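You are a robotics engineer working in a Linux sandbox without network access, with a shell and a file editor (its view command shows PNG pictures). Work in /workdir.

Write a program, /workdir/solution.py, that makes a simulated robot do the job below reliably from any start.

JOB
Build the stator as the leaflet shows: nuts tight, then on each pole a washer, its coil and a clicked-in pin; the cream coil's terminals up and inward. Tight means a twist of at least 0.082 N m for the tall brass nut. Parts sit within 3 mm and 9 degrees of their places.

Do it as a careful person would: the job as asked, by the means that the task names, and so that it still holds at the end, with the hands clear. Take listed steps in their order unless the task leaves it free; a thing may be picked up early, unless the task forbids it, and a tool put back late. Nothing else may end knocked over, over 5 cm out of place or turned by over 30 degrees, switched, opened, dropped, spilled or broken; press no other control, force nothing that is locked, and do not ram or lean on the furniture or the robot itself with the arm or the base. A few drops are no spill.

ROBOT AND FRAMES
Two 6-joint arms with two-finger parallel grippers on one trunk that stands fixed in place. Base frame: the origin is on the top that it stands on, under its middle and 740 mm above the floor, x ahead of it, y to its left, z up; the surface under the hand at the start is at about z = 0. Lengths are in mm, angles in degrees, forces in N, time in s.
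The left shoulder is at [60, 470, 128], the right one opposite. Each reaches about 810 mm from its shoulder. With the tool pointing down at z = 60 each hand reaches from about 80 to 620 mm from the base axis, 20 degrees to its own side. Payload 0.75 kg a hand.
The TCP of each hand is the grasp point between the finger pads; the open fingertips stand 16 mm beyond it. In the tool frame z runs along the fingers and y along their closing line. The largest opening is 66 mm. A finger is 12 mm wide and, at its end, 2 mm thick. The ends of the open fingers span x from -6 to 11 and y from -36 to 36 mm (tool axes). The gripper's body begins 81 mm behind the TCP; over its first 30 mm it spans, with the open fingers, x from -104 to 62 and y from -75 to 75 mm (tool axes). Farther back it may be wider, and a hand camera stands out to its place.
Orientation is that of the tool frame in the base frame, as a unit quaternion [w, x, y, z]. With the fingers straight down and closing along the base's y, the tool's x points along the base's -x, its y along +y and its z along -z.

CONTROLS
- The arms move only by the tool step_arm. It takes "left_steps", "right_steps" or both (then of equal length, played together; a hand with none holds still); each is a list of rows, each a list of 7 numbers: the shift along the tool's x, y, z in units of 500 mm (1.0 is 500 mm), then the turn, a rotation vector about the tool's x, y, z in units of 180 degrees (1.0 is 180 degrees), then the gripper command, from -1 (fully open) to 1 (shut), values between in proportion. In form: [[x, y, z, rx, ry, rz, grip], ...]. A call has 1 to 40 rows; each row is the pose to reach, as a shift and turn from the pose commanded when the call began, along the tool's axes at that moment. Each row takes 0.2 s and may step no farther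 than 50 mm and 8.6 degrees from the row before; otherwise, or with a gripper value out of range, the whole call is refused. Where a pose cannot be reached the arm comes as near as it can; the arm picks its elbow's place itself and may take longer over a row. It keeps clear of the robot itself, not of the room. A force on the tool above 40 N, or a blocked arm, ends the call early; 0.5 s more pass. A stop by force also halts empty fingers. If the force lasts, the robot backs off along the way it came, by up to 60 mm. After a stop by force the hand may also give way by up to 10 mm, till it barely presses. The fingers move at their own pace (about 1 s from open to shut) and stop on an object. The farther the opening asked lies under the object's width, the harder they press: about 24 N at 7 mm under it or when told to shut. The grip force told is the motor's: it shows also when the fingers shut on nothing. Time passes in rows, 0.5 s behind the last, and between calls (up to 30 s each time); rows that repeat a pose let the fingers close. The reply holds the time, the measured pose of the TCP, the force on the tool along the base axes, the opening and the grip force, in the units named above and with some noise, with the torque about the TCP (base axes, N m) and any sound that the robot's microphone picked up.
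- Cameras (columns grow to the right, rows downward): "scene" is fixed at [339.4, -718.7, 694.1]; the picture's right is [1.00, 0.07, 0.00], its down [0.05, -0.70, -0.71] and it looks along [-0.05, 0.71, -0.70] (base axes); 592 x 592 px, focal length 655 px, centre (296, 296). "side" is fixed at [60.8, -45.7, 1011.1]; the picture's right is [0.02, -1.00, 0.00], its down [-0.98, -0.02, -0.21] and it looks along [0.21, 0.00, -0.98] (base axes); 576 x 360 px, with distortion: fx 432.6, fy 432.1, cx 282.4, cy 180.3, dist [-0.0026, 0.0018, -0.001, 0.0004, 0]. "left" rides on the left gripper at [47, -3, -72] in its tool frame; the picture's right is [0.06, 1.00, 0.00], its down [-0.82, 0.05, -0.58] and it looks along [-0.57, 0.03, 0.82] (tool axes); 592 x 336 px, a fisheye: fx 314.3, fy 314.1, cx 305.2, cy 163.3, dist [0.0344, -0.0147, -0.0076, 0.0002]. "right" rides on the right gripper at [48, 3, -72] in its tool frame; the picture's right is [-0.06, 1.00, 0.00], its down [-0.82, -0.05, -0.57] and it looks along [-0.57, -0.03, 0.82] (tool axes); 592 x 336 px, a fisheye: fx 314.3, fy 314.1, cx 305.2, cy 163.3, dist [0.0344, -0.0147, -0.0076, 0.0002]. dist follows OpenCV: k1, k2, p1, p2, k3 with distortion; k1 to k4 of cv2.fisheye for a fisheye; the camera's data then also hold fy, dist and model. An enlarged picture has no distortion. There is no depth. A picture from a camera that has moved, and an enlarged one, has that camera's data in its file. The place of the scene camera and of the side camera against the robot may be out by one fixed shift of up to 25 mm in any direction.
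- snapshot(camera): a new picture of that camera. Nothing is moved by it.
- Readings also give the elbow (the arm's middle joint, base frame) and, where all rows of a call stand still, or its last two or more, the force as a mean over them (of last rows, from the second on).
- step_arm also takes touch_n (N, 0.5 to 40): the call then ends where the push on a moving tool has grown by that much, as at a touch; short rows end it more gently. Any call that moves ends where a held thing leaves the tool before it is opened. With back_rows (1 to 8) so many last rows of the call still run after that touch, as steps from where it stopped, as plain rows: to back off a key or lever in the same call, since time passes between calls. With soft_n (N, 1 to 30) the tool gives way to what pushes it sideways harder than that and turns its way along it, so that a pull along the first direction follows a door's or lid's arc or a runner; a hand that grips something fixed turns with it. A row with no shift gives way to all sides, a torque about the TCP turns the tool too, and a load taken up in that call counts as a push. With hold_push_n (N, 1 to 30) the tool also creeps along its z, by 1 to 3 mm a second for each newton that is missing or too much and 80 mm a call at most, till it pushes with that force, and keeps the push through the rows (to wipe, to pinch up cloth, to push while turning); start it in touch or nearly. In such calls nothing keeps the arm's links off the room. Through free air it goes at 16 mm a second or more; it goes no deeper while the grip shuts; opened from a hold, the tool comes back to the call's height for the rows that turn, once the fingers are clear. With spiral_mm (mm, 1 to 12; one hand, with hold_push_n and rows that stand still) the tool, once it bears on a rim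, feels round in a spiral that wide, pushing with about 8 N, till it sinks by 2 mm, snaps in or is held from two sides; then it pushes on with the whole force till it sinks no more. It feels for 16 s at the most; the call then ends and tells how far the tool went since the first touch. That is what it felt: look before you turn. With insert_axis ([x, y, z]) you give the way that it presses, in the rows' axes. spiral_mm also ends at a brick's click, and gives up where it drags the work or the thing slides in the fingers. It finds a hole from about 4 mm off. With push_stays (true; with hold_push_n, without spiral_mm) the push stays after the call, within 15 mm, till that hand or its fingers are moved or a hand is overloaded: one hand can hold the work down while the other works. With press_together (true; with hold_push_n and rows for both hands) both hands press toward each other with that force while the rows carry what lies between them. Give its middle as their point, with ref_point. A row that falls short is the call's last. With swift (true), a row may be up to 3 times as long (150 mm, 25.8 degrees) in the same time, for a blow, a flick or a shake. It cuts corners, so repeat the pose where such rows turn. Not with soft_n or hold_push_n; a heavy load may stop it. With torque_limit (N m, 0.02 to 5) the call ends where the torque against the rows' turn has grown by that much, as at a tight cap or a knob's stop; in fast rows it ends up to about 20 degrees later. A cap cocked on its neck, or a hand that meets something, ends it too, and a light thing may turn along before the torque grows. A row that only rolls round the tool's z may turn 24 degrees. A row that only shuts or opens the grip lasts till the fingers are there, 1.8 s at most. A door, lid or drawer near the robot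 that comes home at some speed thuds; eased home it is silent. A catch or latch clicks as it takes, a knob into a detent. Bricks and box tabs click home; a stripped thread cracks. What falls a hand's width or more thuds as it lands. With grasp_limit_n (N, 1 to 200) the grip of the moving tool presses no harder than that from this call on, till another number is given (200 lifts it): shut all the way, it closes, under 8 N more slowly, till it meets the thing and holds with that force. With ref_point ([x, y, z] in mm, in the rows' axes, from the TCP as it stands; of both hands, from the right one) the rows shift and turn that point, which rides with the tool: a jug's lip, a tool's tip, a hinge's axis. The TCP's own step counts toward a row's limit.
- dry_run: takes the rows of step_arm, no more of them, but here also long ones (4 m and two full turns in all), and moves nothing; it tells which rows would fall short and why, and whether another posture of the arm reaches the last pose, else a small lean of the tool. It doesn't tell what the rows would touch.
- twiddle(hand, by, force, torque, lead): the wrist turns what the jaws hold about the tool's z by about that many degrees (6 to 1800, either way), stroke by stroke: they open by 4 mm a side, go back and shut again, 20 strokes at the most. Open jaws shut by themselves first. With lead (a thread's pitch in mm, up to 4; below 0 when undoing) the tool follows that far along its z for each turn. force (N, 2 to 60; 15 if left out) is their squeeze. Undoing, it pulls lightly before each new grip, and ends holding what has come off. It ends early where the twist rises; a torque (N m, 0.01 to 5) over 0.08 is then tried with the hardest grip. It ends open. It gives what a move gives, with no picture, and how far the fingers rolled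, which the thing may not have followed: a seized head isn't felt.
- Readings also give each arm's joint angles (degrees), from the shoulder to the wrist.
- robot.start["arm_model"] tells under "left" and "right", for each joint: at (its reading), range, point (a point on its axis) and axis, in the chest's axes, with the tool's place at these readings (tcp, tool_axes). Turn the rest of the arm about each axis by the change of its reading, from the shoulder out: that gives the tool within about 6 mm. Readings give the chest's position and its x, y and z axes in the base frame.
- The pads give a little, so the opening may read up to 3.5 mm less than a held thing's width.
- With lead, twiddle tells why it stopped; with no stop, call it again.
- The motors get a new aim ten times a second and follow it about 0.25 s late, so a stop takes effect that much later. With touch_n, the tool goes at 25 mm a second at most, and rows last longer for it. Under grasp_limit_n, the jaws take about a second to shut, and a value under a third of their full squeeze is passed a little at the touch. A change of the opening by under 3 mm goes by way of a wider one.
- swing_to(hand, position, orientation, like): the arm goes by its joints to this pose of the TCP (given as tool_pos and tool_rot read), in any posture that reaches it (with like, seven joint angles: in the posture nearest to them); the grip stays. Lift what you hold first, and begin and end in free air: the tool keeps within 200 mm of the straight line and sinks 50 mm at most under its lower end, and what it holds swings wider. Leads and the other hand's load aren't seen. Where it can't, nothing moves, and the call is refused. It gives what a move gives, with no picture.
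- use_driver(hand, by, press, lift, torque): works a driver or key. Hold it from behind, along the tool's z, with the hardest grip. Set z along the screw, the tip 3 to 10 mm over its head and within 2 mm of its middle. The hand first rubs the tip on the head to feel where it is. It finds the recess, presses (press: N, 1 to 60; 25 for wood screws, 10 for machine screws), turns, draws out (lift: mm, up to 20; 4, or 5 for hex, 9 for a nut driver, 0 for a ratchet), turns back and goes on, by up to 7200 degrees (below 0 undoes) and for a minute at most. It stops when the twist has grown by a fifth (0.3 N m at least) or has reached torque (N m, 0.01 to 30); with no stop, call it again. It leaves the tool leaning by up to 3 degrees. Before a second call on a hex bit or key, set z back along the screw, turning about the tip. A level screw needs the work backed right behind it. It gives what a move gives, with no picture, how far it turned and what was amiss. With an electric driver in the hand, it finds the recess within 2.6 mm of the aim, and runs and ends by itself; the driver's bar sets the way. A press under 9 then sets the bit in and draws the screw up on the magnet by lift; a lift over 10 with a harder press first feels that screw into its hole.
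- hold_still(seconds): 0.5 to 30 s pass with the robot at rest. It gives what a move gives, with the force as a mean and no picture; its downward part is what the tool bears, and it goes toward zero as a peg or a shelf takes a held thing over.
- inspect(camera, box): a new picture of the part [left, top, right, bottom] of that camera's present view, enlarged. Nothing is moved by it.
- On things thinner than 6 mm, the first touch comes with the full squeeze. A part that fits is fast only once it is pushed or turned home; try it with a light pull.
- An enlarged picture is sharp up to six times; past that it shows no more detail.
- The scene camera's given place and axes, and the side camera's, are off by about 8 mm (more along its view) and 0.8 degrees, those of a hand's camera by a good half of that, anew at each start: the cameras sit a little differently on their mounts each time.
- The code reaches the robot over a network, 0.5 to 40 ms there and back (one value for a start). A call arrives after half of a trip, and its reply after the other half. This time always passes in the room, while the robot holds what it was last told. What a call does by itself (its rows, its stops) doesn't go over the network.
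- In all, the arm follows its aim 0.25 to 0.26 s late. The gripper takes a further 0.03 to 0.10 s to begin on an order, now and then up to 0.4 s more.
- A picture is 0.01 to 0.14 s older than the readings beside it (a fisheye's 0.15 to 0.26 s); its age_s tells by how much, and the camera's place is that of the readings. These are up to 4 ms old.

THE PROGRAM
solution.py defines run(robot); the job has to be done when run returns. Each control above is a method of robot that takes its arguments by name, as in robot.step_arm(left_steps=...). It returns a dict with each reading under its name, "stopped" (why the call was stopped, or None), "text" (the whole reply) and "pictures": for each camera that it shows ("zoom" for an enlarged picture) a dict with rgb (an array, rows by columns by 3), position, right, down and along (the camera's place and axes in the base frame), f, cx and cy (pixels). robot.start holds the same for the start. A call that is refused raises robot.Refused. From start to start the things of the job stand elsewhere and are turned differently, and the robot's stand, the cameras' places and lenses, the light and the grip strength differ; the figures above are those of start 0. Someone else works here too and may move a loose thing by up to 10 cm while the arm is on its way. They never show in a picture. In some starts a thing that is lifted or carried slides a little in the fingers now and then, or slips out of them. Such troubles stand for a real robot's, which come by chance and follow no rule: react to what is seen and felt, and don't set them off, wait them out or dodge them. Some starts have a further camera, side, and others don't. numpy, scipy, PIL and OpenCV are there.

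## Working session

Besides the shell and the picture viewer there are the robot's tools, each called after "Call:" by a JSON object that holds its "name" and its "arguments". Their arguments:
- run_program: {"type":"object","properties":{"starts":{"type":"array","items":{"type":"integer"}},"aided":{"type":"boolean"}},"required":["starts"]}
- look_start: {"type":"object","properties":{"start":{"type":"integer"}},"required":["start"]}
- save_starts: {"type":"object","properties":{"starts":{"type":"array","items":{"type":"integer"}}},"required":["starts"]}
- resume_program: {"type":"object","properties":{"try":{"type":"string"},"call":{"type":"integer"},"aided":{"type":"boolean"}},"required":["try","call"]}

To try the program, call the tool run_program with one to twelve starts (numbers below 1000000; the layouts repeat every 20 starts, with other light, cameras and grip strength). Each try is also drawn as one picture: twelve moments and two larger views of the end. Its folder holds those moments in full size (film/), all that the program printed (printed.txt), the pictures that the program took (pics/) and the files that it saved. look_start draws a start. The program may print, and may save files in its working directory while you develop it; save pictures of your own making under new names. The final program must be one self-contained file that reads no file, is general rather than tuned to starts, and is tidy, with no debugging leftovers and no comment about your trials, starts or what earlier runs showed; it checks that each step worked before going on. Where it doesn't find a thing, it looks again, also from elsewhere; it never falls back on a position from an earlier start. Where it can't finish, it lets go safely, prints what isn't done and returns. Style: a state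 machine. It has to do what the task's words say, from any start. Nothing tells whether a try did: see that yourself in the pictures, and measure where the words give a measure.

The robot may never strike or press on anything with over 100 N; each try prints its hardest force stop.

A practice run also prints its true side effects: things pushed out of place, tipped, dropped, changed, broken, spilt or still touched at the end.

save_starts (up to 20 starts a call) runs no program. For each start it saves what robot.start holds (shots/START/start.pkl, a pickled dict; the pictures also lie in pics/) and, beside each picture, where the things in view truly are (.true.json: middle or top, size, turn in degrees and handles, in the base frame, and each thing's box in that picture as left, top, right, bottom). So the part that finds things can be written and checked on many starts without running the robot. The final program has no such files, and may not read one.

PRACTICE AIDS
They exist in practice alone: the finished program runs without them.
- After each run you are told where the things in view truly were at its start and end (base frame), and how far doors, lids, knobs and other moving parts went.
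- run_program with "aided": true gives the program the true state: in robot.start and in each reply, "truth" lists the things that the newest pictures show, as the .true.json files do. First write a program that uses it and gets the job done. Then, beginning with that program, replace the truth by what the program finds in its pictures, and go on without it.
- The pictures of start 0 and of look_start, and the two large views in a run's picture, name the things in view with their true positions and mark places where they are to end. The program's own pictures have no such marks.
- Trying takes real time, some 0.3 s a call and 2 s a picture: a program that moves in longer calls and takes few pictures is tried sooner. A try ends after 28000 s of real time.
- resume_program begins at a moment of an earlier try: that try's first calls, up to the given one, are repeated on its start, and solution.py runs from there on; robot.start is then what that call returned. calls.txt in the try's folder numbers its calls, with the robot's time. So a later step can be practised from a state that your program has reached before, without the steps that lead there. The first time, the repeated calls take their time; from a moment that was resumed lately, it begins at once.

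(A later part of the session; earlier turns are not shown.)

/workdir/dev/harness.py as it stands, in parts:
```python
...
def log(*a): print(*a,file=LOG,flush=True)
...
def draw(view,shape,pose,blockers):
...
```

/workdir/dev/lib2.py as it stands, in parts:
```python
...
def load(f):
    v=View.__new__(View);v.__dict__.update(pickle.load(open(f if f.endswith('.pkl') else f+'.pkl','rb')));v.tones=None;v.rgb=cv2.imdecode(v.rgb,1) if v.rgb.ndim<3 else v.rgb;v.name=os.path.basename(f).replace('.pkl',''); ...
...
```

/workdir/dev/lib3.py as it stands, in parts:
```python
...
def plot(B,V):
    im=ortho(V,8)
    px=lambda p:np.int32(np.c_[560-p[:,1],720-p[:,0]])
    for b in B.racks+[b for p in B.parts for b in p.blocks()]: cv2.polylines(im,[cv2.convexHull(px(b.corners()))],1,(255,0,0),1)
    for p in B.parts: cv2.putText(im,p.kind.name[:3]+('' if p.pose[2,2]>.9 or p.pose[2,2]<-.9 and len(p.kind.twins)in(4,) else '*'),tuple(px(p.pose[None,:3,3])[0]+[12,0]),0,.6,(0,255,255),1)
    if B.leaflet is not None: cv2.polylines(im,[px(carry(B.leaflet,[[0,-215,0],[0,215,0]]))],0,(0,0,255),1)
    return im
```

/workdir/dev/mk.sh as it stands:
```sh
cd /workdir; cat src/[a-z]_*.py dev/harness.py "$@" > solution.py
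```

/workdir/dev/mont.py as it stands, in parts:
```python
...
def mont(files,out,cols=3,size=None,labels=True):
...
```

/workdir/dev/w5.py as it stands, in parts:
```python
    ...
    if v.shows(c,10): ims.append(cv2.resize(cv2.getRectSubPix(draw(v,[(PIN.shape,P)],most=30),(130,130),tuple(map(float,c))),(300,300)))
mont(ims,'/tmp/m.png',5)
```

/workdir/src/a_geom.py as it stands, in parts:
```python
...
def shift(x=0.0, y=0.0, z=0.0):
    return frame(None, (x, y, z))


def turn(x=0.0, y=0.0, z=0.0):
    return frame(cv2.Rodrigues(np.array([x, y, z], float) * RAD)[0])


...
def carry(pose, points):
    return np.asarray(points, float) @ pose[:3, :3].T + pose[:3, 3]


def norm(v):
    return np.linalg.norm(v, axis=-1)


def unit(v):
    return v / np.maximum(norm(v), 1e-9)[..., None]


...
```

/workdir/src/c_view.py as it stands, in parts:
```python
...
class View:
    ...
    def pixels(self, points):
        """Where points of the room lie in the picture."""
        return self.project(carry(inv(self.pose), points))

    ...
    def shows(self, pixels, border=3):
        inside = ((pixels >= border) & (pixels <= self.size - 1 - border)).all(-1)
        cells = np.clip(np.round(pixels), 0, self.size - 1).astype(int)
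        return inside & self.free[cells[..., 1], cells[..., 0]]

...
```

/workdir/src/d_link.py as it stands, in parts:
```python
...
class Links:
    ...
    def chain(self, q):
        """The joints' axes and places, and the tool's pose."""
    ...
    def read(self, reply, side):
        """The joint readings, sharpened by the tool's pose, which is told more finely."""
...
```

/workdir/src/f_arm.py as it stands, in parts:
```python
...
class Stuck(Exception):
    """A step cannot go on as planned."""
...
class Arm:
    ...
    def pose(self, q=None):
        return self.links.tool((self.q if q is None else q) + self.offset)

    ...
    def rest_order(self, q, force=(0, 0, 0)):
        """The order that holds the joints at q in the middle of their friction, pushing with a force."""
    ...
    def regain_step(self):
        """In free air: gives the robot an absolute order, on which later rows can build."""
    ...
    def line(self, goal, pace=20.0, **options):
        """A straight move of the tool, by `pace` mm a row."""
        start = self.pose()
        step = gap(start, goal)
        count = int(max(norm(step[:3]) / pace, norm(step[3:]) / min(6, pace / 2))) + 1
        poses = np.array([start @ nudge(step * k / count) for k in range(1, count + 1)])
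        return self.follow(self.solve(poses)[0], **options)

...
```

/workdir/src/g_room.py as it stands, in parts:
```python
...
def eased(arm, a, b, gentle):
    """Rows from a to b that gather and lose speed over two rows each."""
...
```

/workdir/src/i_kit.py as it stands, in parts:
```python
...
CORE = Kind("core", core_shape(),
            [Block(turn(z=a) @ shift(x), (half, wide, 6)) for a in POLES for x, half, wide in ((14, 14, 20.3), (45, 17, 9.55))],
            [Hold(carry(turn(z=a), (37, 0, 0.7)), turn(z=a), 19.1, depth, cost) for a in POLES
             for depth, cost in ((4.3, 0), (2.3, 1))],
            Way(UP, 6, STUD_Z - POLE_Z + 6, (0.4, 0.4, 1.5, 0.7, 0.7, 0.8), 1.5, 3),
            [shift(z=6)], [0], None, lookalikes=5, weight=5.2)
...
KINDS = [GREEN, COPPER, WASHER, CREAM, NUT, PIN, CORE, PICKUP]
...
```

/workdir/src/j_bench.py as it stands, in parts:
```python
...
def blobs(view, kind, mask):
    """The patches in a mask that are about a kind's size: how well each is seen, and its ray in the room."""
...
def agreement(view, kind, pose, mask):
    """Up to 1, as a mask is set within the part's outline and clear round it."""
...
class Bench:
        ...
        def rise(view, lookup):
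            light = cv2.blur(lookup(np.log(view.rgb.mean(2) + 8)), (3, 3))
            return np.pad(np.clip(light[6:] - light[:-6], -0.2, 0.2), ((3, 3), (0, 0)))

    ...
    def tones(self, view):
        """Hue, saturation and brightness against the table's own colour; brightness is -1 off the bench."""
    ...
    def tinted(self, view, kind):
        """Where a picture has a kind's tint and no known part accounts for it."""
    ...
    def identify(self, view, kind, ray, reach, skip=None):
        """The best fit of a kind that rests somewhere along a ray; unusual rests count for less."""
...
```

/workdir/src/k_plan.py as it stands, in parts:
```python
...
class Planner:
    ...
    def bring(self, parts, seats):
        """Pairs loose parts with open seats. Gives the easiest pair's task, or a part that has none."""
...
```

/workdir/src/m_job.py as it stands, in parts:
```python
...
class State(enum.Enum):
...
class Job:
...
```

```bash
cd /workdir; cat src/c_view.py; ls runs/024_start8 | head -30
```

```text
# ---------------------------------------------------------------------------------------------
# Pictures, and fitting a shape's edges to one.
# ---------------------------------------------------------------------------------------------

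BINS = 16


class View:
    """One picture with its lens. Points and poses are given in the camera's own frame."""

    def __init__(self, picture):
        self.rgb = np.ascontiguousarray(picture["rgb"])
        self.size = np.array(self.rgb.shape[1::-1])
        self.f = np.array([picture["f"], picture.get("fy", picture["f"])])
        self.centre = np.array([picture["cx"], picture["cy"]]) - 0.5
        self.fisheye = np.array(picture["dist"], float) if picture.get("model") == "fisheye" else None
        axes = np.array([picture["right"], picture["down"], picture["along"]]).T
        self.pose = frame(Rotation.from_matrix(axes).as_matrix(), picture["position"])
        self.free = np.ones(self.rgb.shape[:2], bool)
        self.slopes, self.maps, self.tones = {}, {}, None

    def pixels(self, points):
        """Where points of the room lie in the picture."""
        return self.project(carry(inv(self.pose), points))

    def project(self, points):
        points = np.asarray(points, float)
        flat = points[..., :2] / np.maximum(points[..., 2:], 1e-3)
        if self.fisheye is not None:
            radius = np.maximum(norm(flat), 1e-9)
            angle = np.arctan(radius)
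            flat = flat * (angle * np.polyval(np.r_[self.fisheye[::-1], 1], angle ** 2) / radius)[..., None]
        return self.centre + self.f * flat

    def rays(self, pixels):
        flat = (np.asarray(pixels, float) - self.centre) / self.f
        if self.fisheye is not None:
            angle = radius = np.maximum(norm(flat), 1e-9)
            for _ in range(5):
                angle = radius / np.polyval(np.r_[self.fisheye[::-1], 1], angle ** 2)
            flat = flat * (np.tan(np.minimum(angle, 1.5)) / radius)[..., None]
        return unit(np.concatenate([flat, np.ones(flat.shape[:-1] + (1,))], -1))

    def shows(self, pixels, border=3):
        inside = ((pixels >= border) & (pixels <= self.size - 1 - border)).all(-1)
        cells = np.clip(np.round(pixels), 0, self.size - 1).astype(int)
        return inside & self.free[cells[..., 1], cells[..., 0]]

    def slope(self, level):
        """Slopes of brightness and of two hues, in a picture halved `level` times."""
        if level not in self.slopes:
            r, g, b = np.sqrt(self.rgb.astype(np.float32) + 8).transpose(2, 0, 1)
            image = cv2.merge([(r + g + b) / 3, r - g, (r + g) / 2 - b])
            for _ in range(level):
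                image = cv2.pyrDown(image)
            image = cv2.GaussianBlur(image, (0, 0), 0.6 if level else 1.0)
            self.slopes[level] = [cv2.Sobel(image, cv2.CV_32F, 1 - k, k, scale=0.125) for k in (0, 1)]
        return self.slopes[level]

    def edge_maps(self, level):
        """For each direction: how much each pixel looks like an edge that gets lighter that way,
        and after those, how much like an edge across that direction of any kind."""
        if level not in self.maps:
            gx, gy = self.slope(level)
            xx, xy, yy = (gx * gx).sum(2), (gx * gy).sum(2), (gy * gy).sum(2)
            power = xx + yy
            around = cv2.GaussianBlur(power, (0, 0), 2.5)
            strength = power / (power + around + 0.08 ** 2)
            angle = 0.5 * np.arctan2(2 * xy, xx - yy)
            signed, plain = [], []
            for k in range(BINS):
                way = 2 * np.pi * k / BINS
                if k < BINS // 2:
                    plain.append(strength * np.cos(angle - way) ** 12)
                lighter = gx[..., 0] * np.cos(way) + gy[..., 0] * np.sin(way) > 0
                signed.append(plain[k % (BINS // 2)] * lighter * 1.3)
            maps = np.array([cv2.GaussianBlur(m.astype(np.float32), (0, 0), 0.8) for m in signed + plain])
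            maps[:, ~self.free[::2 ** level, ::2 ** level]] = 0.1
            self.maps[level] = np.pad(maps, ((0, 0), (1, 1), (1, 1)), constant_values=0.1)
        return self.maps[level]


class Outline:
    """The samples of a shape that a view shows at a pose, with their places in the picture."""

    def __init__(self, view, shape, pose, blockers=(), most=700):
        rows = shape.seen_from(inv(pose)[:3, 3])
        points = carry(pose, rows[:, :3])
        keep = (points[:, 2] > 20) & view.shows(view.project(points))
        self.share = keep.sum() / max(len(keep), 1)
        rows, points = rows[keep], points[keep]
        for other, place in blockers:
            keep = ~other.hides(inv(place)[:3, 3], carry(inv(place), points))
            rows, points = rows[keep], points[keep]
        length = norm(np.cross(rows[:, 3:6] @ pose[:3, :3].T, unit(points)))
        rows = rows[length > 0.25]
        if len(rows) > most:
            rows = rows[np.linspace(0, len(rows) - 1, most).astype(int)]
        self.view, self.rows, self.tone = view, rows, rows[:, 13]
        self.move(pose)

    def move(self, pose):
        """Pixels, normals (towards the lighter side, if known) and their change with a small move."""
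        view, rows, rot = self.view, self.rows, pose[:3, :3]
        points = carry(pose, rows[:, :3])
        self.pixels = view.project(points)
        lens = np.stack([view.project(points + 0.01 * e) - self.pixels for e in np.eye(3)], -1) @ rot / 0.01
        along = unit(np.einsum("nij,nj->ni", lens, rows[:, 3:6]))
        self.normals = np.c_[-along[:, 1], along[:, 0]] * np.where(self.tone < 0, -1, 1)[:, None]
        self.change = np.concatenate([lens, np.cross(rows[:, None, :3], lens) * RAD], -1)

    def score(self, level, offsets):
        """Mean edge evidence for each set of pixel offsets (sets x samples x 2)."""
        maps = self.view.edge_maps(level)
        bins = np.round(np.arctan2(self.normals[:, 1], self.normals[:, 0]) * BINS / (2 * np.pi)).astype(int)
        bins = np.where(self.tone != 0, bins % BINS, BINS + bins % (BINS // 2))
        cells = ((self.pixels.astype(np.float32) + offsets) * np.float32(0.5 ** level) + np.float32(1.5))
        cells = cells.astype(np.int32)
        _, rows, columns = maps.shape
        index = (bins * rows + np.clip(cells[..., 1], 0, rows - 1)) * columns + np.clip(cells[..., 0], 0, columns - 1)
        return maps.ravel()[index].mean(-1)

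    def nearest_edges(self, reach):
        """Distance along each normal to the likeliest edge nearby, and how clear that edge is."""
        steps = np.arange(-reach - 1, reach + 1.1, 0.5)
        along = np.c_[self.normals[:, 1], -self.normals[:, 0]]
        gx, gy = self.view.slope(0)
        sx = sy = 0
        for side in (-1.5, 0, 1.5):
            at = ((self.pixels + side * along)[:, None] + steps[:, None] * self.normals[:, None]).astype(np.float32)
            sx = sx + cv2.remap(gx, at, None, cv2.INTER_LINEAR) / 3
            sy = sy + cv2.remap(gy, at, None, cv2.INTER_LINEAR) / 3
        nx, ny = self.normals.T[:, :, None, None]
        across, skew = sx * nx + sy * ny, norm(sx * ny - sy * nx)
        height = norm(across)
        middle = height[:, 1:-1]
        clear = np.maximum(middle - 1.5 * skew[:, 1:-1], 0)
        clear *= (middle >= height[:, :-2]) & (middle > height[:, 2:])
        clear *= (self.tone == 0)[:, None] | (across[:, 1:-1, 0] > 0)
        clear = clear ** 2 / (clear ** 2 + 0.07 ** 2 + (0.3 * height.max(1, keepdims=True)) ** 2)
        best = (clear / (1 + (2 * steps[1:-1] / reach) ** 2)).argmax(1)
        rows = np.arange(len(best))
        a, b, c = (height[rows, best + k] for k in range(3))
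        peak = np.clip(0.25 * (a - c) / np.minimum(a - 2 * b + c, -1e-9), -0.25, 0.25)
        return steps[best + 1] + peak, clear[rows, best]


class Fit:
    """A shape's pose; how many of its edge samples, and what share of them, lie in the picture;
    and quality: the share of those at which an edge was found."""

    def __init__(self, pose, quality=0.0, count=0, share=0.0, info=None):
        self.pose, self.quality, self.count, self.share = pose, quality, count, share
        self.info = np.zeros((6, 6)) if info is None else info


def search(view, shape, pose, cov, blockers=(), tries=500):
    """Random search, from coarse to fine, for the pose within cov that lies best on edges."""
    rng = np.random.default_rng(0)
    root = np.linalg.cholesky(cov + 1e-8 * np.eye(6))
    mean, width = np.zeros(6), np.eye(6)
    line = Outline(view, shape, pose, blockers, most=220)
    if len(line.rows) < 12:
        return pose
    extent = norm(np.ptp(line.pixels, axis=0))
    for _ in range(14):
        line.move(pose @ nudge(root @ mean))
        steps = rng.standard_normal((tries, 6)) @ width.T
        steps[0] = 0
        offsets = (steps @ (line.change @ root).reshape(-1, 6).T).astype(np.float32).reshape(tries, -1, 2)
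        wander = np.sqrt((offsets[:40] ** 2).mean())
        level = int(np.clip(np.log2(min(wander / 2, extent / 35)), 0, 3))
        score = line.score(level, offsets) - 0.002 * ((mean + steps) ** 2).sum(1)
        best = steps[np.argsort(-score)[:tries // 25]]
        weight = np.linspace(2, 0, len(best)) ** 2
        centre = weight @ best / weight.sum()
        mean = mean + centre
        width = np.linalg.cholesky(0.75 * np.cov((best - centre).T) + 0.2 * width @ width.T + 1e-9 * np.eye(6))
        if wander < 1.0:
            break
    return pose @ nudge(root @ mean)


def refine(view, shape, pose, cov, blockers=(), prior=None):
    """Robust least squares on the distances to nearby edges, held towards the prior pose by cov."""
    prior = pose if prior is None else prior
    stiff = np.linalg.inv(cov + 1e-8 * np.eye(6))
    for k, reach in enumerate((5, 4, 3, 2, 2, 2)):
        if k in (0, 3):
            line = Outline(view, shape, pose, blockers)
        if len(line.rows) < 12:
            return Fit(pose)
        line.move(pose)
        miss, clear = line.nearest_edges(reach)
        slope = np.einsum("ni,nij->nj", line.normals, line.change)
        step = np.zeros(6)
        for _ in range(3):
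            weight = clear / (1 + ((miss - slope @ step) / (0.4 * reach)) ** 2) ** 2
            info = slope.T * weight @ slope * 0.5
            step = np.linalg.solve(info + stiff, 0.5 * slope.T @ (weight * miss) + stiff @ gap(pose, prior))
        pose = pose @ nudge(step)
    found = np.minimum(2.5 * clear, 1) * (np.abs(miss - slope @ step) < 1.2)
    return Fit(pose, float(found.mean()), len(found), line.share, info)


def slide(view, shape, pose, reach, blockers=()):
    """The best level shift of a pose within reach (mm), by trying all; also its score."""
    line = Outline(view, shape, pose, blockers, most=200)
    if len(line.rows) < 12:
        return pose, 0.0
    ways = view.pose[:2, :3]
    scale = view.f[0] / norm(carry(pose, line.rows[:, :3].mean(0)))
    level = int(np.clip(np.log2(min(reach * scale / 8, norm(np.ptp(line.pixels, axis=0)) / 35)), 0, 3))
    steps = np.linspace(-reach, reach, 2 * min(int(reach * scale / 2 ** level) + 1, 22) + 1)
    moves = np.stack(np.meshgrid(steps, steps), -1).reshape(-1, 2) @ ways
    change = line.change[..., :3].reshape(-1, 3).astype(np.float32)
    score = line.score(level, ((moves @ pose[:3, :3]).astype(np.float32) @ change.T).reshape(len(moves), -1, 2))
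    return shift(*moves[score.argmax()]) @ pose, float(score.max()) * min(1.0, 0.3 + line.share)


c0000_calibrate.ck
c0028_survey.ck
c0053_fetch.ck
c0053_plan.ck
c0063_bring.ck
c0064_recover.ck
c0065_bring.ck
c0067_recover.ck
c0068_bring.ck
c0071_enter.ck
c0076_push.ck
c0079_release.ck
c0083_check.ck
c0084_fetch.ck
c0084_plan.ck
c0092_bring.ck
c0095_enter.ck
c0101_push.ck
c0102_release.ck
c0106_check.ck
c0107_fetch.ck
c0107_plan.ck
c0114_screw.ck
c0188_release.ck
c0192_check.ck
c0193_fetch.ck
c0193_plan.ck
c0204_bring.ck
c0207_enter.ck
c0216_push.ck
```

```bash
cd /workdir; cat > dev/lib4.py <<'E'
exec(open('/workdir/dev/lib3.py').read())
class Pose: pass
class Dummy:
    class Refused(Exception): pass
def ck(path):
    class U(pickle.Unpickler):
        def persistent_load(s,k): return Dummy() if k=='robot' else globals()[k[6:]] if k.startswith('class ') else State[k[6:]] if k.startswith('state ') else [x for x in KINDS if x.name==k][0]
    if not os.path.exists(path): path=sorted(glob.glob(path+'*.ck'))[-1]
    return U(open(path,'rb')).load()[1]
E
cat > dev/x1.py <<'E'
exec(open('/workdir/dev/lib4.py').read())
for c in ('0063','0065'):
    job=ck('runs/024_start8/c'+c);arm=job.arm;arm.in_step=True
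    def follow(path,**k):
        P=arm.pose(np.array(path));print(c,len(path),arm.pose()[:3,3],arm.q)
        for q,p in list(zip(path,P))[:14]: print(p[:3,3],q,carry(p@job.task.held,CORE.corners)[:,2].min().round(1))
        raise Stuck()
    arm.follow=follow
    try: job.bring()
    except Stuck: pass
E
python3 dev/x1.py
```

```text
0063 38 [204.36 101.31  40.06] [75.26 49.78 47.23  2.52 75.13 -7.48]
[204.43 101.61  46.7 ] [75.26 49.64 46.22  2.52 76.28 -7.47] 26.9
[204.49 101.84  60.03] [75.26 49.36 44.21  2.52 78.58 -7.45] 40.3
[204.43 101.61  73.38] [75.26 49.07 42.19  2.51 80.88 -7.43] 53.6
[204.36 101.31  80.06] [75.26 48.93 41.19  2.51 82.03 -7.42] 60.3
[206.49  99.58  80.64] [75.04 48.65 41.59  2.44 82.02 -6.04] 60.6
[210.7   96.08  81.81] [74.6  48.09 42.4   2.3  82.01 -3.29] 61.3
[216.93  90.71  83.53] [73.94 47.25 43.62  2.09 81.98  0.83] 62.3
[223.03  85.2   85.23] [73.29 46.41 44.84  1.88 81.96  4.96] 63.4
[229.01  79.56  86.91] [72.63 45.58 46.05  1.67 81.93  9.09] 64.4
[234.86  73.8   88.57] [71.97 44.74 47.27  1.47 81.91 13.21] 65.5
[240.57  67.9   90.19] [71.31 43.9  48.49  1.26 81.89 17.34] 66.5
[246.15  61.89  91.79] [70.66 43.06 49.7   1.05 81.86 21.47] 67.7
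[251.6   55.75  93.37] [70.   42.22 50.92  0.84 81.84 25.59] 68.8
[256.91  49.5   94.91] [69.34 41.39 52.14  0.63 81.82 29.72] 70.0
0065 30 [231.57  70.9   58.26] [72.15 49.4  44.2   1.6  85.01 11.32]
[233.48  69.15  59.24] [71.94 49.07 44.63  1.53 84.96 12.66] 29.2
[237.27  65.61  61.18] [71.51 48.43 45.49  1.4  84.87 15.36] 31.0
[242.84  60.18  64.06] [70.87 47.45 46.77  1.19 84.74 19.41] 33.7
[248.29  54.61  66.9 ] [70.23 46.48 48.05  0.98 84.61 23.46] 36.4
[253.6   48.91  69.7 ] [69.59 45.5  49.33  0.78 84.47 27.5 ] 39.1
[258.79  43.08  72.46] [68.95 44.53 50.62  0.57 84.34 31.55] 41.8
[263.83  37.13  75.17] [68.31 43.55 51.9   0.37 84.2  35.6 ] 44.6
[268.74  31.05  77.83] [67.67 42.58 53.18  0.16 84.07 39.64] 47.3
[273.51  24.85  80.45] [67.03 41.6  54.46 -0.05 83.94 43.69] 50.1
[278.13  18.54  83.02] [66.39 40.63 55.75 -0.25 83.8  47.74] 52.9
[282.61  12.11  85.55] [65.75 39.65 57.03 -0.46 83.67 51.78] 55.7
[286.94   5.58  88.02] [65.11 38.68 58.31 -0.67 83.54 55.83] 58.5
[291.12  -1.06  90.44] [64.47 37.7  59.6  -0.87 83.4  59.88] 61.4
[295.14  -7.8   92.81] [63.83 36.73 60.88 -1.08 83.27 63.92] 64.2
```

```bash
cd /workdir; cat > dev/x1.py <<'E'
exec(open('/workdir/dev/lib4.py').read())
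for c in ('0063','0064','0065','0067','0068','0071'):
    job=ck('runs/024_start8/c'+c);arm=job.arm
    print(c,arm.q,arm.order,arm.rest_order(arm.q),arm.force,arm.moment,arm.offset)
job=ck('runs/024_start0/c0062');arm=job.arm
print(c,arm.q,arm.order,arm.rest_order(arm.q),arm.force,arm.moment,arm.offset,arm.pose()[:3,3])
E
python3 dev/x1.py; sed -n 30,45p runs/024_start0/trace.txt | cut -c1-140;  grep -n -i "blocked" runs/0*/printed.txt | head; python3 -c "
import pickle
s=pickle.load(open('/workdir/shots/0/start.pkl','rb'));print(s['arm_model']['right'])"
```

```text
0063 [75.26 49.78 47.23  2.52 75.13 -7.48] [75.3  45.95 46.37  2.44 75.21 -7.45] [75.26 47.35 46.41  2.59 74.87 -7.51] [ 1.7  8.7 -5.5] [-0.16  0.01 -0.01] [ 0.42  0.29 -0.32 -2.02  1.21  3.39]
0064 [72.14 49.47 46.65  1.39 81.96 11.7 ] [72.14 47.07 45.87  1.38 81.79 11.67] [72.14 47.07 45.87  1.38 81.79 11.67] [-2.9 -8.4 -5.7] [-0.05  0.01  0.02] [ 0.42  0.29 -0.32 -2.02  1.21  3.39]
0065 [72.15 49.4  44.2   1.6  85.01 11.32] [72.14 46.28 42.88  1.39 85.22 11.6 ] [72.15 47.   43.42  1.6  84.84 11.28] [-0.6 -2.4 -5.2] [-0.05  0.12  0.  ] [ 0.42  0.29 -0.32 -2.02  1.21  3.39]
0067 [68.97 49.29 49.8   0.59 84.99 32.32] [68.97 46.95 49.06  0.51 84.93 32.36] [68.97 46.95 49.06  0.51 84.93 32.36] [-2.3 -6.3 -5.6] [-0.03  0.04  0.03] [ 0.42  0.29 -0.32 -2.02  1.21  3.39]
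0068 [69.07 49.26 47.21  0.59 87.83 32.01] [68.97 45.87 46.6   0.51 88.12 32.23] [69.07 46.92 46.48  0.51 87.78 32.05] [ 0.4  0.7 -5. ] [-0.04  0.14  0.02] [ 0.42  0.29 -0.32 -2.02  1.21  3.39]
0071 [ 54.12  22.65  79.89  -4.09  81.32 124.42] [ 54.18  20.06  79.6   -4.45  81.34 124.7 ] [ 54.12  20.87  79.24  -4.3   81.46 124.44] [-0.7  0.4 -5.8] [ 0.25  0.02 -0.01] [ 0.42  0.29 -0.32 -2.02  1.21  3.39]
0071 [ 37.31  27.55  85.37  -0.07  67.28 -60.09] [ 37.24  24.99  84.68   0.16  67.42 -60.27] [ 37.31  25.64  84.68   0.07  67.21 -60.09] [ 0.2 -0.1 -6.8] [ 0.11 -0.1  -0.03] [ 0.2  -0.08  0.16 -0.08 -0.09  1.36] [430.53 186.1   49.74]
51 111.1 step_arm r 10 [ 182.2 -152.2  266.6] F [0.9 1.7 1.5] M -0.01 w 65.9 J6 -140.9  
53 146.4 step_arm r 23 [ 300.2 -411.5  272.5] F [2.6 1.6 1.8] M 0.02 w 65.9 J6 -33.7  
54 148.9 step_arm r 10 [ 283.2 -474.5  274.4] F [-0.3  0.3  0.9] M -0.01 w 65.9 J6 -4.7  
55 153.1 step_arm l 18 [433.  183.7  51.8] F [-2.2  2.  -0.4] M 0.01 w 65.9 J6 -61.5  
57 155.4 step_arm l 2 [433.7 184.2  52. ] F [-1.9  1.6 -0.8] M 0.01 w 29.2 J6 -61.6  
58 157.5 step_arm l 8 [431.5 187.5  17. ] F [ 1.4 -1.5  0.1] M 0.02 w 29.2 J6 -60.1  
59 158.9 step_arm l 4 [431. 188.  18.] F [ 4.6 -3.5 -1.3] M 0.03 w 29.2 J6 -60.5  
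60 159.6 step_arm l 1 [431.1 188.4  17.9] F [ 1.3 -1.7 -0.1] M -0.01 w 29.2 J6 -60.4  
61 160.8 step_arm l 2 [431.  188.6  17.9] F [-0.5 -0.1 -0.1] M 0.04 w 18.7 J6 -60.4  
62 163.4 step_arm l 9 [431.7 186.9  49.9] F [ 0.2 -0.1 -6.8] M -0.03 w 18.7 J6 -60.1  
63 167.6 step_arm l 18 [335.7 -17.3 125.6] F [-2.3  5.1 -6.4] M -0.04 w 18.7 J6 -12.9  
65 170.2 step_arm l 8 [337.9 -16.1  82.5] F [ 3.8 -6.7 -3.9] M -0.01 w 18.7 J6 -13.1  
67 172.1 step_arm l 4 [337.4 -16.9  83.7] F [-1.7  6.  -5.9] M 0.0 w 18.7 J6 -13.1  
68 173.4 step_arm l 4 [339.7 -17.7  83.9] F [ 0.8 -2.9 -3.4] M 0.01 w 18.7 J6 -13.5  
69 174.8 step_arm l 4 [337.7 -17.3  87.1] F [ 0.3  0.9 -4.4] M 0.0 w 18.7 J6 -13.3  
70 176.1 step_arm l 4 [338.9 -17.3  86.2] F [-3.7  4.8 -6. ] M -0.01 w 18.7 J6 -13.3  
{'at': [52.08, 18.37, 0.0, 63.72, 0.06, 98.73, 51.84], 'range': [[-175.0, 175.0], [-104.0, 70.0], [0.0, 0.0], [2.0, 178.0], [-175.0, 175.0], [-105.0, 126.0], [-175.0, 175.0]], 'point': [[60.0, -470.0, -48.0], [60.0, -470.0, 0.0], [60.0, -470.0, 0.0], [152.8, -350.8, 266.0], [274.6, -194.6, 293.5], [335.4, -116.4, 307.3], [334.4, -117.5, 202.6]], 'axis': [[0.0, 0.0, 1.0], [-0.7889, 0.6145, 0.0], [0.0, 0.0, 0.0], [-0.7889, 0.6145, 0.0], [0.6087, 0.7814, 0.1377], [-0.789, 0.6144, 0.0011], [-0.0096, -0.0106, -0.9999]], 'slides': [False, False, False, False, False, False, False], 'tcp': [333.6, -118.5, 107.6], 'tool_axes': [[-1.0, -0.0035, 0.0089], [-0.0036, 0.9999, -0.0106], [-0.0089, -0.0106, -0.9999]]}
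```

```bash
cd /workdir; cat > dev/opt.py <<'E'
RESUME='/workdir/runs/024_start8/c0071_enter.ck'
def own_moment(arm,q):
    axes, places, pose = arm.links.chain(q)
    masses = [((places[1] + places[2]) / 2, 0.8), ((places[2] + places[3]) / 2, 0.75),(carry(pose, (-12, 0, -125)), 0.95)]
    return sum(norm((at-places[1])[:2])*kg for at,kg in masses)*9.81e-3, norm((carry(pose,arm.balance)-places[1])[:2])*arm.weight*1e-3
def exp(job):
    arm=job.arm;job.rise(40)
    q=arm.q.copy();q[0]=72;q[5]=0;arm.follow(eased(arm,arm.q,q,True))
    for R in range(440,600,15):
        goal=shift(*arm.links.shoulder[:2],170)@turn(z=72)@shift(R)@turn(y=180)
        if not arm.in_step: arm.regain_step()
        arm.line(goal,15)
        q0=arm.q.copy();m=own_moment(arm,q0)
        arm.follow([q0-np.eye(6)[1]*k for k in (1,2,3,4,5)],rest=False)
        log(R,np.array(m),sum(m),q0,arm.q-q0,arm.order-arm.q,arm.force,arm.stopped)
    return State.FINISH
Job.enter=exp
Job.finish=lambda s:None
E
sh dev/mk.sh dev/opt.py
```

```text
(no output)
```

Call:
{"name": "resume_program", "arguments": {"try": "024_start8", "call": 71, "aided": true}}

```text
start 8: the program ran to its end; ended at 227 s after 27 calls; force stops 0; side effects: mg core is still touched; picture: runs/025_start8/film.png
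truly, at the start (base frame, mm): five-pole core middle [215.0, 137.0, 6.0], turned 62.0 degrees; red pole washer middle [277.0, -325.0, 19.0], turned -77.0 degrees; cream source coil middle [464.0, -47.0, 18.0], turned 5.0 degrees; red pole washer middle [284.0, -357.0, 19.0], turned -77.0 degrees; copper lighting coil middle [186.0, -89.0, 15.0], turned -130.0 degrees; red pole washer middle [291.0, -388.0, 19.0], turned -77.0 degrees; green charging coil middle [486.0, -105.0, 15.0], turned 18.0 degrees; red pole washer middle [299.0, -419.0, 19.0], turned -77.0 degrees; green charging coil middle [431.0, -288.0, 15.0], turned -170.0 degrees; red pole washer middle [306.0, -450.0, 19.0], turned -77.0 degrees; copper lighting coil middle [250.0, 7.0, 15.0], turned 46.0 degrees; black pickup middle [173.0, -162.0, 14.0], turned 42.0 degrees; tall brass nut middle [415.0, -382.0, 6.0], turned -158.0 degrees; tall brass nut middle [486.0, -152.0, 6.0], turned -71.0 degrees; yellow locking pin middle [490.0, -388.0, 11.0], turned 49.0 degrees; yellow locking pin middle [250.0, -249.0, 11.0], turned -7.0 degrees
truly, at the end (base frame, mm): five-pole core middle [247.0, 92.0, 145.0], turned 54.0 degrees; red pole washer middle [277.0, -325.0, 19.0], turned -77.0 degrees; cream source coil middle [464.0, -47.0, 18.0], turned 5.0 degrees; red pole washer middle [284.0, -357.0, 19.0], turned -77.0 degrees; copper lighting coil middle [186.0, -89.0, 15.0], turned -130.0 degrees; red pole washer middle [291.0, -388.0, 19.0], turned -77.0 degrees; green charging coil middle [486.0, -105.0, 15.0], turned 18.0 degrees; red pole washer middle [299.0, -419.0, 19.0], turned -77.0 degrees; green charging coil middle [431.0, -288.0, 15.0], turned -170.0 degrees; red pole washer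 middle [306.0, -450.0, 19.0], turned -77.0 degrees; copper lighting coil middle [256.0, -2.0, 15.0], turned 35.0 degrees; black pickup middle [173.0, -162.0, 14.0], turned 42.0 degrees; tall brass nut middle [415.0, -382.0, 6.0], turned -158.0 degrees; tall brass nut middle [486.0, -152.0, 6.0], turned -71.0 degrees; yellow locking pin middle [490.0, -388.0, 11.0], turned 49.0 degrees; yellow locking pin middle [250.0, -249.0, 11.0], turned -7.0 degrees

Not done: core, nut, nut, washer, washer, washer, washer, washer, cream coil, copper coil, copper coil, green coil, green coil, pin, pin, pin, pin, pin, pickup ().
```

```bash
cd /workdir; grep -v "^     #" runs/025_start8/log.txt | cut -c1-250; cat dev/opt.py >/dev/null; python3 - <<'E'
import json,glob,numpy as np
for s in range(20):
    P={}
    for f in glob.glob(f'shots/{s}/pics/*.true.json'):
        for t in json.load(open(f))['things']:
            if 'core' in t['name']: P['core']=t['centre']
        J=json.load(open(f))
    c=P.get('core')
    print(s,c, c and [round(float(np.hypot(c[0]-60,c[1]-y))) for y in(-470,470)])
print(J.keys())
E
```

```text
#71 t175 cpu2 ENTER 
440 [6.93 2.49] 9.414443397880133 [71.48 16.39 79.41  2.2  83.2  -3.59] [-0.29 -4.47 -0.19  0.2   0.1  -0.29] [ 0.29 -3.34 -0.62 -0.14 -0.34  0.26] [ 0.4  2.6 -5.9] None
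455 [7.2  2.56] 9.763108268215104 [71.55 19.07 74.71  2.03 84.91 -3.57] [ 0.05 -4.78 -0.2   0.07 -0.13  0.07] [-0.05 -3.1  -0.61 -0.02 -0.11 -0.1 ] [ 1.9  5.6 -4.2] None
470 [7.48 2.64] 10.12148280075755 [71.53 22.01 70.19  2.12 86.28 -3.58] [ 0.1  -4.49 -0.43 -0.17  0.08  0.11] [-0.1  -3.45 -0.38  0.22 -0.32 -0.14] [ 1.5  5.3 -3.9] None
485 [7.8  2.72] 10.519573181479336 [71.62 25.5  64.89  2.01 88.09 -3.19] [ 0.06 -4.5  -0.02 -0.11 -0.12  0.02] [-0.06 -3.52 -0.79  0.15 -0.12 -0.06] [ 1.7  4.  -5.4] None
500 [8.15 2.81] 10.958552874064965 [71.63 29.68 58.03  2.11 90.93 -3.58] [ 0.03 -4.39 -0.22 -0.02 -0.01  0.01] [-0.03 -3.71 -0.58  0.07 -0.23 -0.05] [ 0.8  1.4 -7. ] None
515 [8.44 2.88] 11.327748189619914 [71.45 33.42 51.31  2.11 93.6  -3.48] [-0.04 -4.32 -0.43  0.08  0.18 -0.02] [ 0.04 -3.85 -0.38 -0.03 -0.42 -0.01] [ 1.5  5.6 -4.2] None
530 [8.78 2.96] 11.737055630744576 [71.67 38.4  42.16  1.81 97.96 -3.22] [ 0.06 -4.   -1.02 -0.12  0.28  0.04] [-0.06 -4.25  0.23  0.16 -0.52 -0.07] [ 0.9  7.1 -3.9] None
545 [9.06 3.03] 12.083254571559648 [ 71.66  43.5   32.09   1.99 102.48  -3.61] [-0.01 -0.11  1.41  0.03 -0.68  0.03] [ 0.   -2.29 -0.76  0.05 -0.16 -0.04] [-1.5 -7.7 -7.1] stopped in row 6 (right hand): the arm was blocked; the commanded pose is now 
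560 [9.44 3.09] 12.53401308987631 [ 71.57  53.28  14.9    2.01 110.21  -3.38] [-0.   -0.1  -0.29  0.16 -0.18  0.01] [ 0.   -2.37 -0.73  0.05 -0.18 -0.04] [-0.6 -1.3 -3.7] stopped in row 7 (right hand): the arm was blocked; the commanded pose is now t
575 [9.49 3.1 ] 12.593355097948363 [ 71.55  53.22  17.5    2.12 108.38  -3.4 ] [-0.   -0.09  3.11  0.1  -1.88  0.03] [ 0.   -2.39 -0.74  0.05 -0.14 -0.04] [-1.8 -5.1 -6.6] stopped in row 7 (right hand): the arm was blocked; the commanded pose is now 
590 [9.47 3.12] 12.589141787485126 [ 71.54  53.45  15.51   2.2  108.86  -3.38] [ 0.01  0.26 -1.02 -0.09  0.51  0.  ] [ 0.   -2.38 -0.74  0.05 -0.18 -0.04] [ 0.1 -1.5 -5.5] stopped in row 7 (right hand): the arm was blocked; the commanded pose is now 
END #98 t227 
0 [424.0, 154.0, 6.0] [722, 482]
1 [526.0, 252.0, 6.0] [859, 514]
2 [379.0, 125.0, 6.0] [675, 470]
3 [289.0, 210.0, 6.0] [718, 346]
4 [421.0, 267.0, 6.0] [821, 414]
5 [424.0, 246.0, 6.0] [803, 427]
6 [306.0, 221.0, 6.0] [733, 350]
7 [366.0, 69.0, 6.0] [620, 504]
8 [215.0, 137.0, 6.0] [626, 367]
9 [442.0, 247.0, 6.0] [812, 442]
10 [58.0, 148.0, 6.0] [618, 322]
11 [292.0, 253.0, 6.0] [759, 318]
12 [431.0, 292.0, 6.0] [848, 411]
13 [348.0, 294.0, 6.0] [816, 338]
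14 [301.0, 172.0, 6.0] [686, 383]
15 [398.0, 273.0, 6.0] [816, 391]
16 [410.0, 202.0, 6.0] [758, 441]
17 [434.0, 213.0, 6.0] [779, 454]
18 [370.0, 247.0, 6.0] [781, 382]
19 [369.0, 208.0, 6.0] [745, 405]
dict_keys(['time_s', 'things'])
```

```bash
cd /workdir; cat > dev/x2.py <<'E'
exec(open('/workdir/dev/lib4.py').read())
run=sys.argv[1];kind=[k for k in KINDS if k.name.startswith(sys.argv[2])][0];pt=np.array(eval(sys.argv[3]),float)
a,b=[int(os.path.basename(sorted(glob.glob(f'runs/{run}/c*_{n}.ck'))[0])[1:5]) for n in('survey','plan')]
job=ck(f'runs/{run}/c{b:04d}_plan');B=job.bench
V=[load(f) for f in sorted(glob.glob(f'runs/{run}/v*.pkl')) if a<int(os.path.basename(f)[1:5])<=b]
B.parts=[p for p in B.parts if KINDS.index(p.kind)<KINDS.index(kind)]
ims=[]
for v in V:
    px=v.pixels(pt)
    if v.shows(px[None])[0]:
        m=B.tinted(v,kind);ray=unit(pt-v.pose[:3,3]);f=B.identify(v,kind,ray,0.45*kind.size+2)
        near=[(round(w,2),round(norm(np.cross(pt-v.pose[:3,3],r)))) for w,r in blobs(v,kind,m)]
        x,y=px.astype(int);t=B.tones(v)[y-3:y+4,x-3:x+4].reshape(-1,3)
        print(v.name,px,'q %.2f agr %.2f'%(f.quality,agreement(v,kind,f.pose,m)),f.pose[:3,3],f.pose[2,2],np.median(t,0),near)
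        im=draw(v,[(kind.shape,f.pose)]);im2=v.rgb[:,:,::-1].copy();im2[m>0]=(255,0,255)
        c=lambda im:cv2.resize(np.pad(im,((70,70),(70,70),(0,0)))[y:y+140,x:x+140],None,fx=2,fy=2)
        ims.append(np.vstack([c(v.rgb[:,:,::-1]),c(im),c(im2)]))
mont(ims,'/tmp/m.png',6)
E
python3 dev/x2.py 024_start8 copper 250,4,15
```

```text
v0038 [119.94 310.27] q 0.49 agr 1.00 [249.4    5.75  15.12] 0.9998670851647788 [20.93  0.68  1.53] [(np.float64(0.61), 4), (np.float64(0.74), 111), (np.float64(0.5), 109)]
```

View /tmp/m.png

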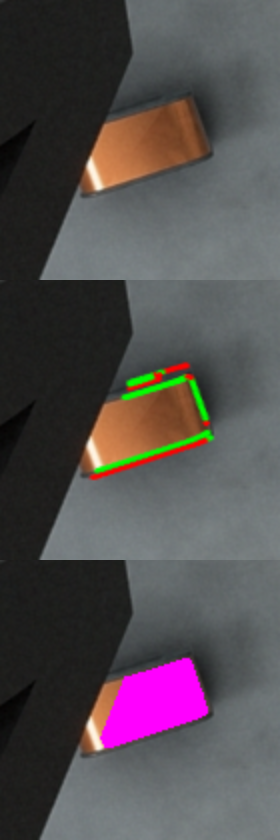

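```bash
cd /workdir; cat > dev/x3.py <<'E'
exec(open('/workdir/dev/lib4.py').read())
ims=[]
for run in sys.argv[1:]:
    a,b=[int(os.path.basename(sorted(glob.glob(f'runs/{run}/c*_{n}.ck'))[0])[1:5]) for n in('survey','plan')]
    job=ck(f'runs/{run}/c{b:04d}_plan');B=job.bench
    V=[load(f) for f in sorted(glob.glob(f'runs/{run}/v*.pkl')) if a<int(os.path.basename(f)[1:5])<=b]
    im=plot(B,V)
    xs=np.arange(720,-40,-1.);ys=np.arange(560,-600,-1.);P=np.stack(np.broadcast_arrays(xs[:,None],ys[None],10),-1).astype(float)
    n=sum(v.shows(v.pixels(P),25)*(unit(v.pose[:3,3]-P)[...,2]>.7)*1 for v in V)
    im[n==0]=im[n==0]*.6+np.array([0,0,100]);im[n==1]=im[n==1]*.8+np.array([40,0,0])
    ims.append(im);print(V[0].size,V[0].f)
mont(ims,'/tmp/m.png',1,900)
E
python3 dev/x3.py 024_start8 024_start0; python3 - <<'E'
import json,glob,numpy as np
FX={0:(347,-50),1:(352,-52),2:(307,-44),3:(346,-53),4:(348,-54),5:(354,52),6:(290,-1),7:(294,-102),8:(347,-151),9:(348,50)}
for s in range(20):
    P=[t['centre'] for f in glob.glob(f'/workdir/shots/{s}/pics/*.true.json') for t in json.load(open(f))['things']]
    P=np.array(P);print(s,P.min(0),P.max(0),FX.get(s),end=' | ' if s%2==0 else '\n')
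E
```

```text
[592 592] [546.2 546.2]
[592 592] [546.2 546.2]
0 [  78. -393.    6.] [463. 286.  19.] (347, -50) | 1 [ 122. -325.    6.] [540. 294.  19.] (352, -52)
2 [  94. -414.    6.] [435. 273.  19.] (307, -44) | 3 [  81. -383.    6.] [594. 210.  19.] (346, -53)
4 [ 130. -378.    6.] [476. 267.  19.] (348, -54) | 5 [  60. -290.    6.] [499. 270.  19.] (354, 52)
6 [  64. -343.    6.] [418. 338.  19.] (290, -1) | 7 [  97. -446.    6.] [434.  69.  19.] (294, -102)
8 [ 173. -450.    6.] [490. 137.  19.] (347, -151) | 9 [ 124. -232.    6.] [535. 247.  19.] (348, 50)
10 [  55. -274.    6.] [431. 212.  19.] None | 11 [  93. -371.    6.] [541. 253.  19.] None
12 [ 134. -316.    6.] [559. 292.  19.] None | 13 [ 116. -350.    6.] [450. 294.  19.] None
14 [  45. -339.    6.] [444. 180.  19.] None | 15 [  67. -355.    6.] [488. 310.  19.] None
16 [ 121. -390.    6.] [431. 202.  19.] None | 17 [ 121. -359.    6.] [445. 213.  19.] None
18 [ 100. -325.    6.] [449. 316.  19.] None | 19 [  89. -346.    6.] [501. 237.  19.] None
```

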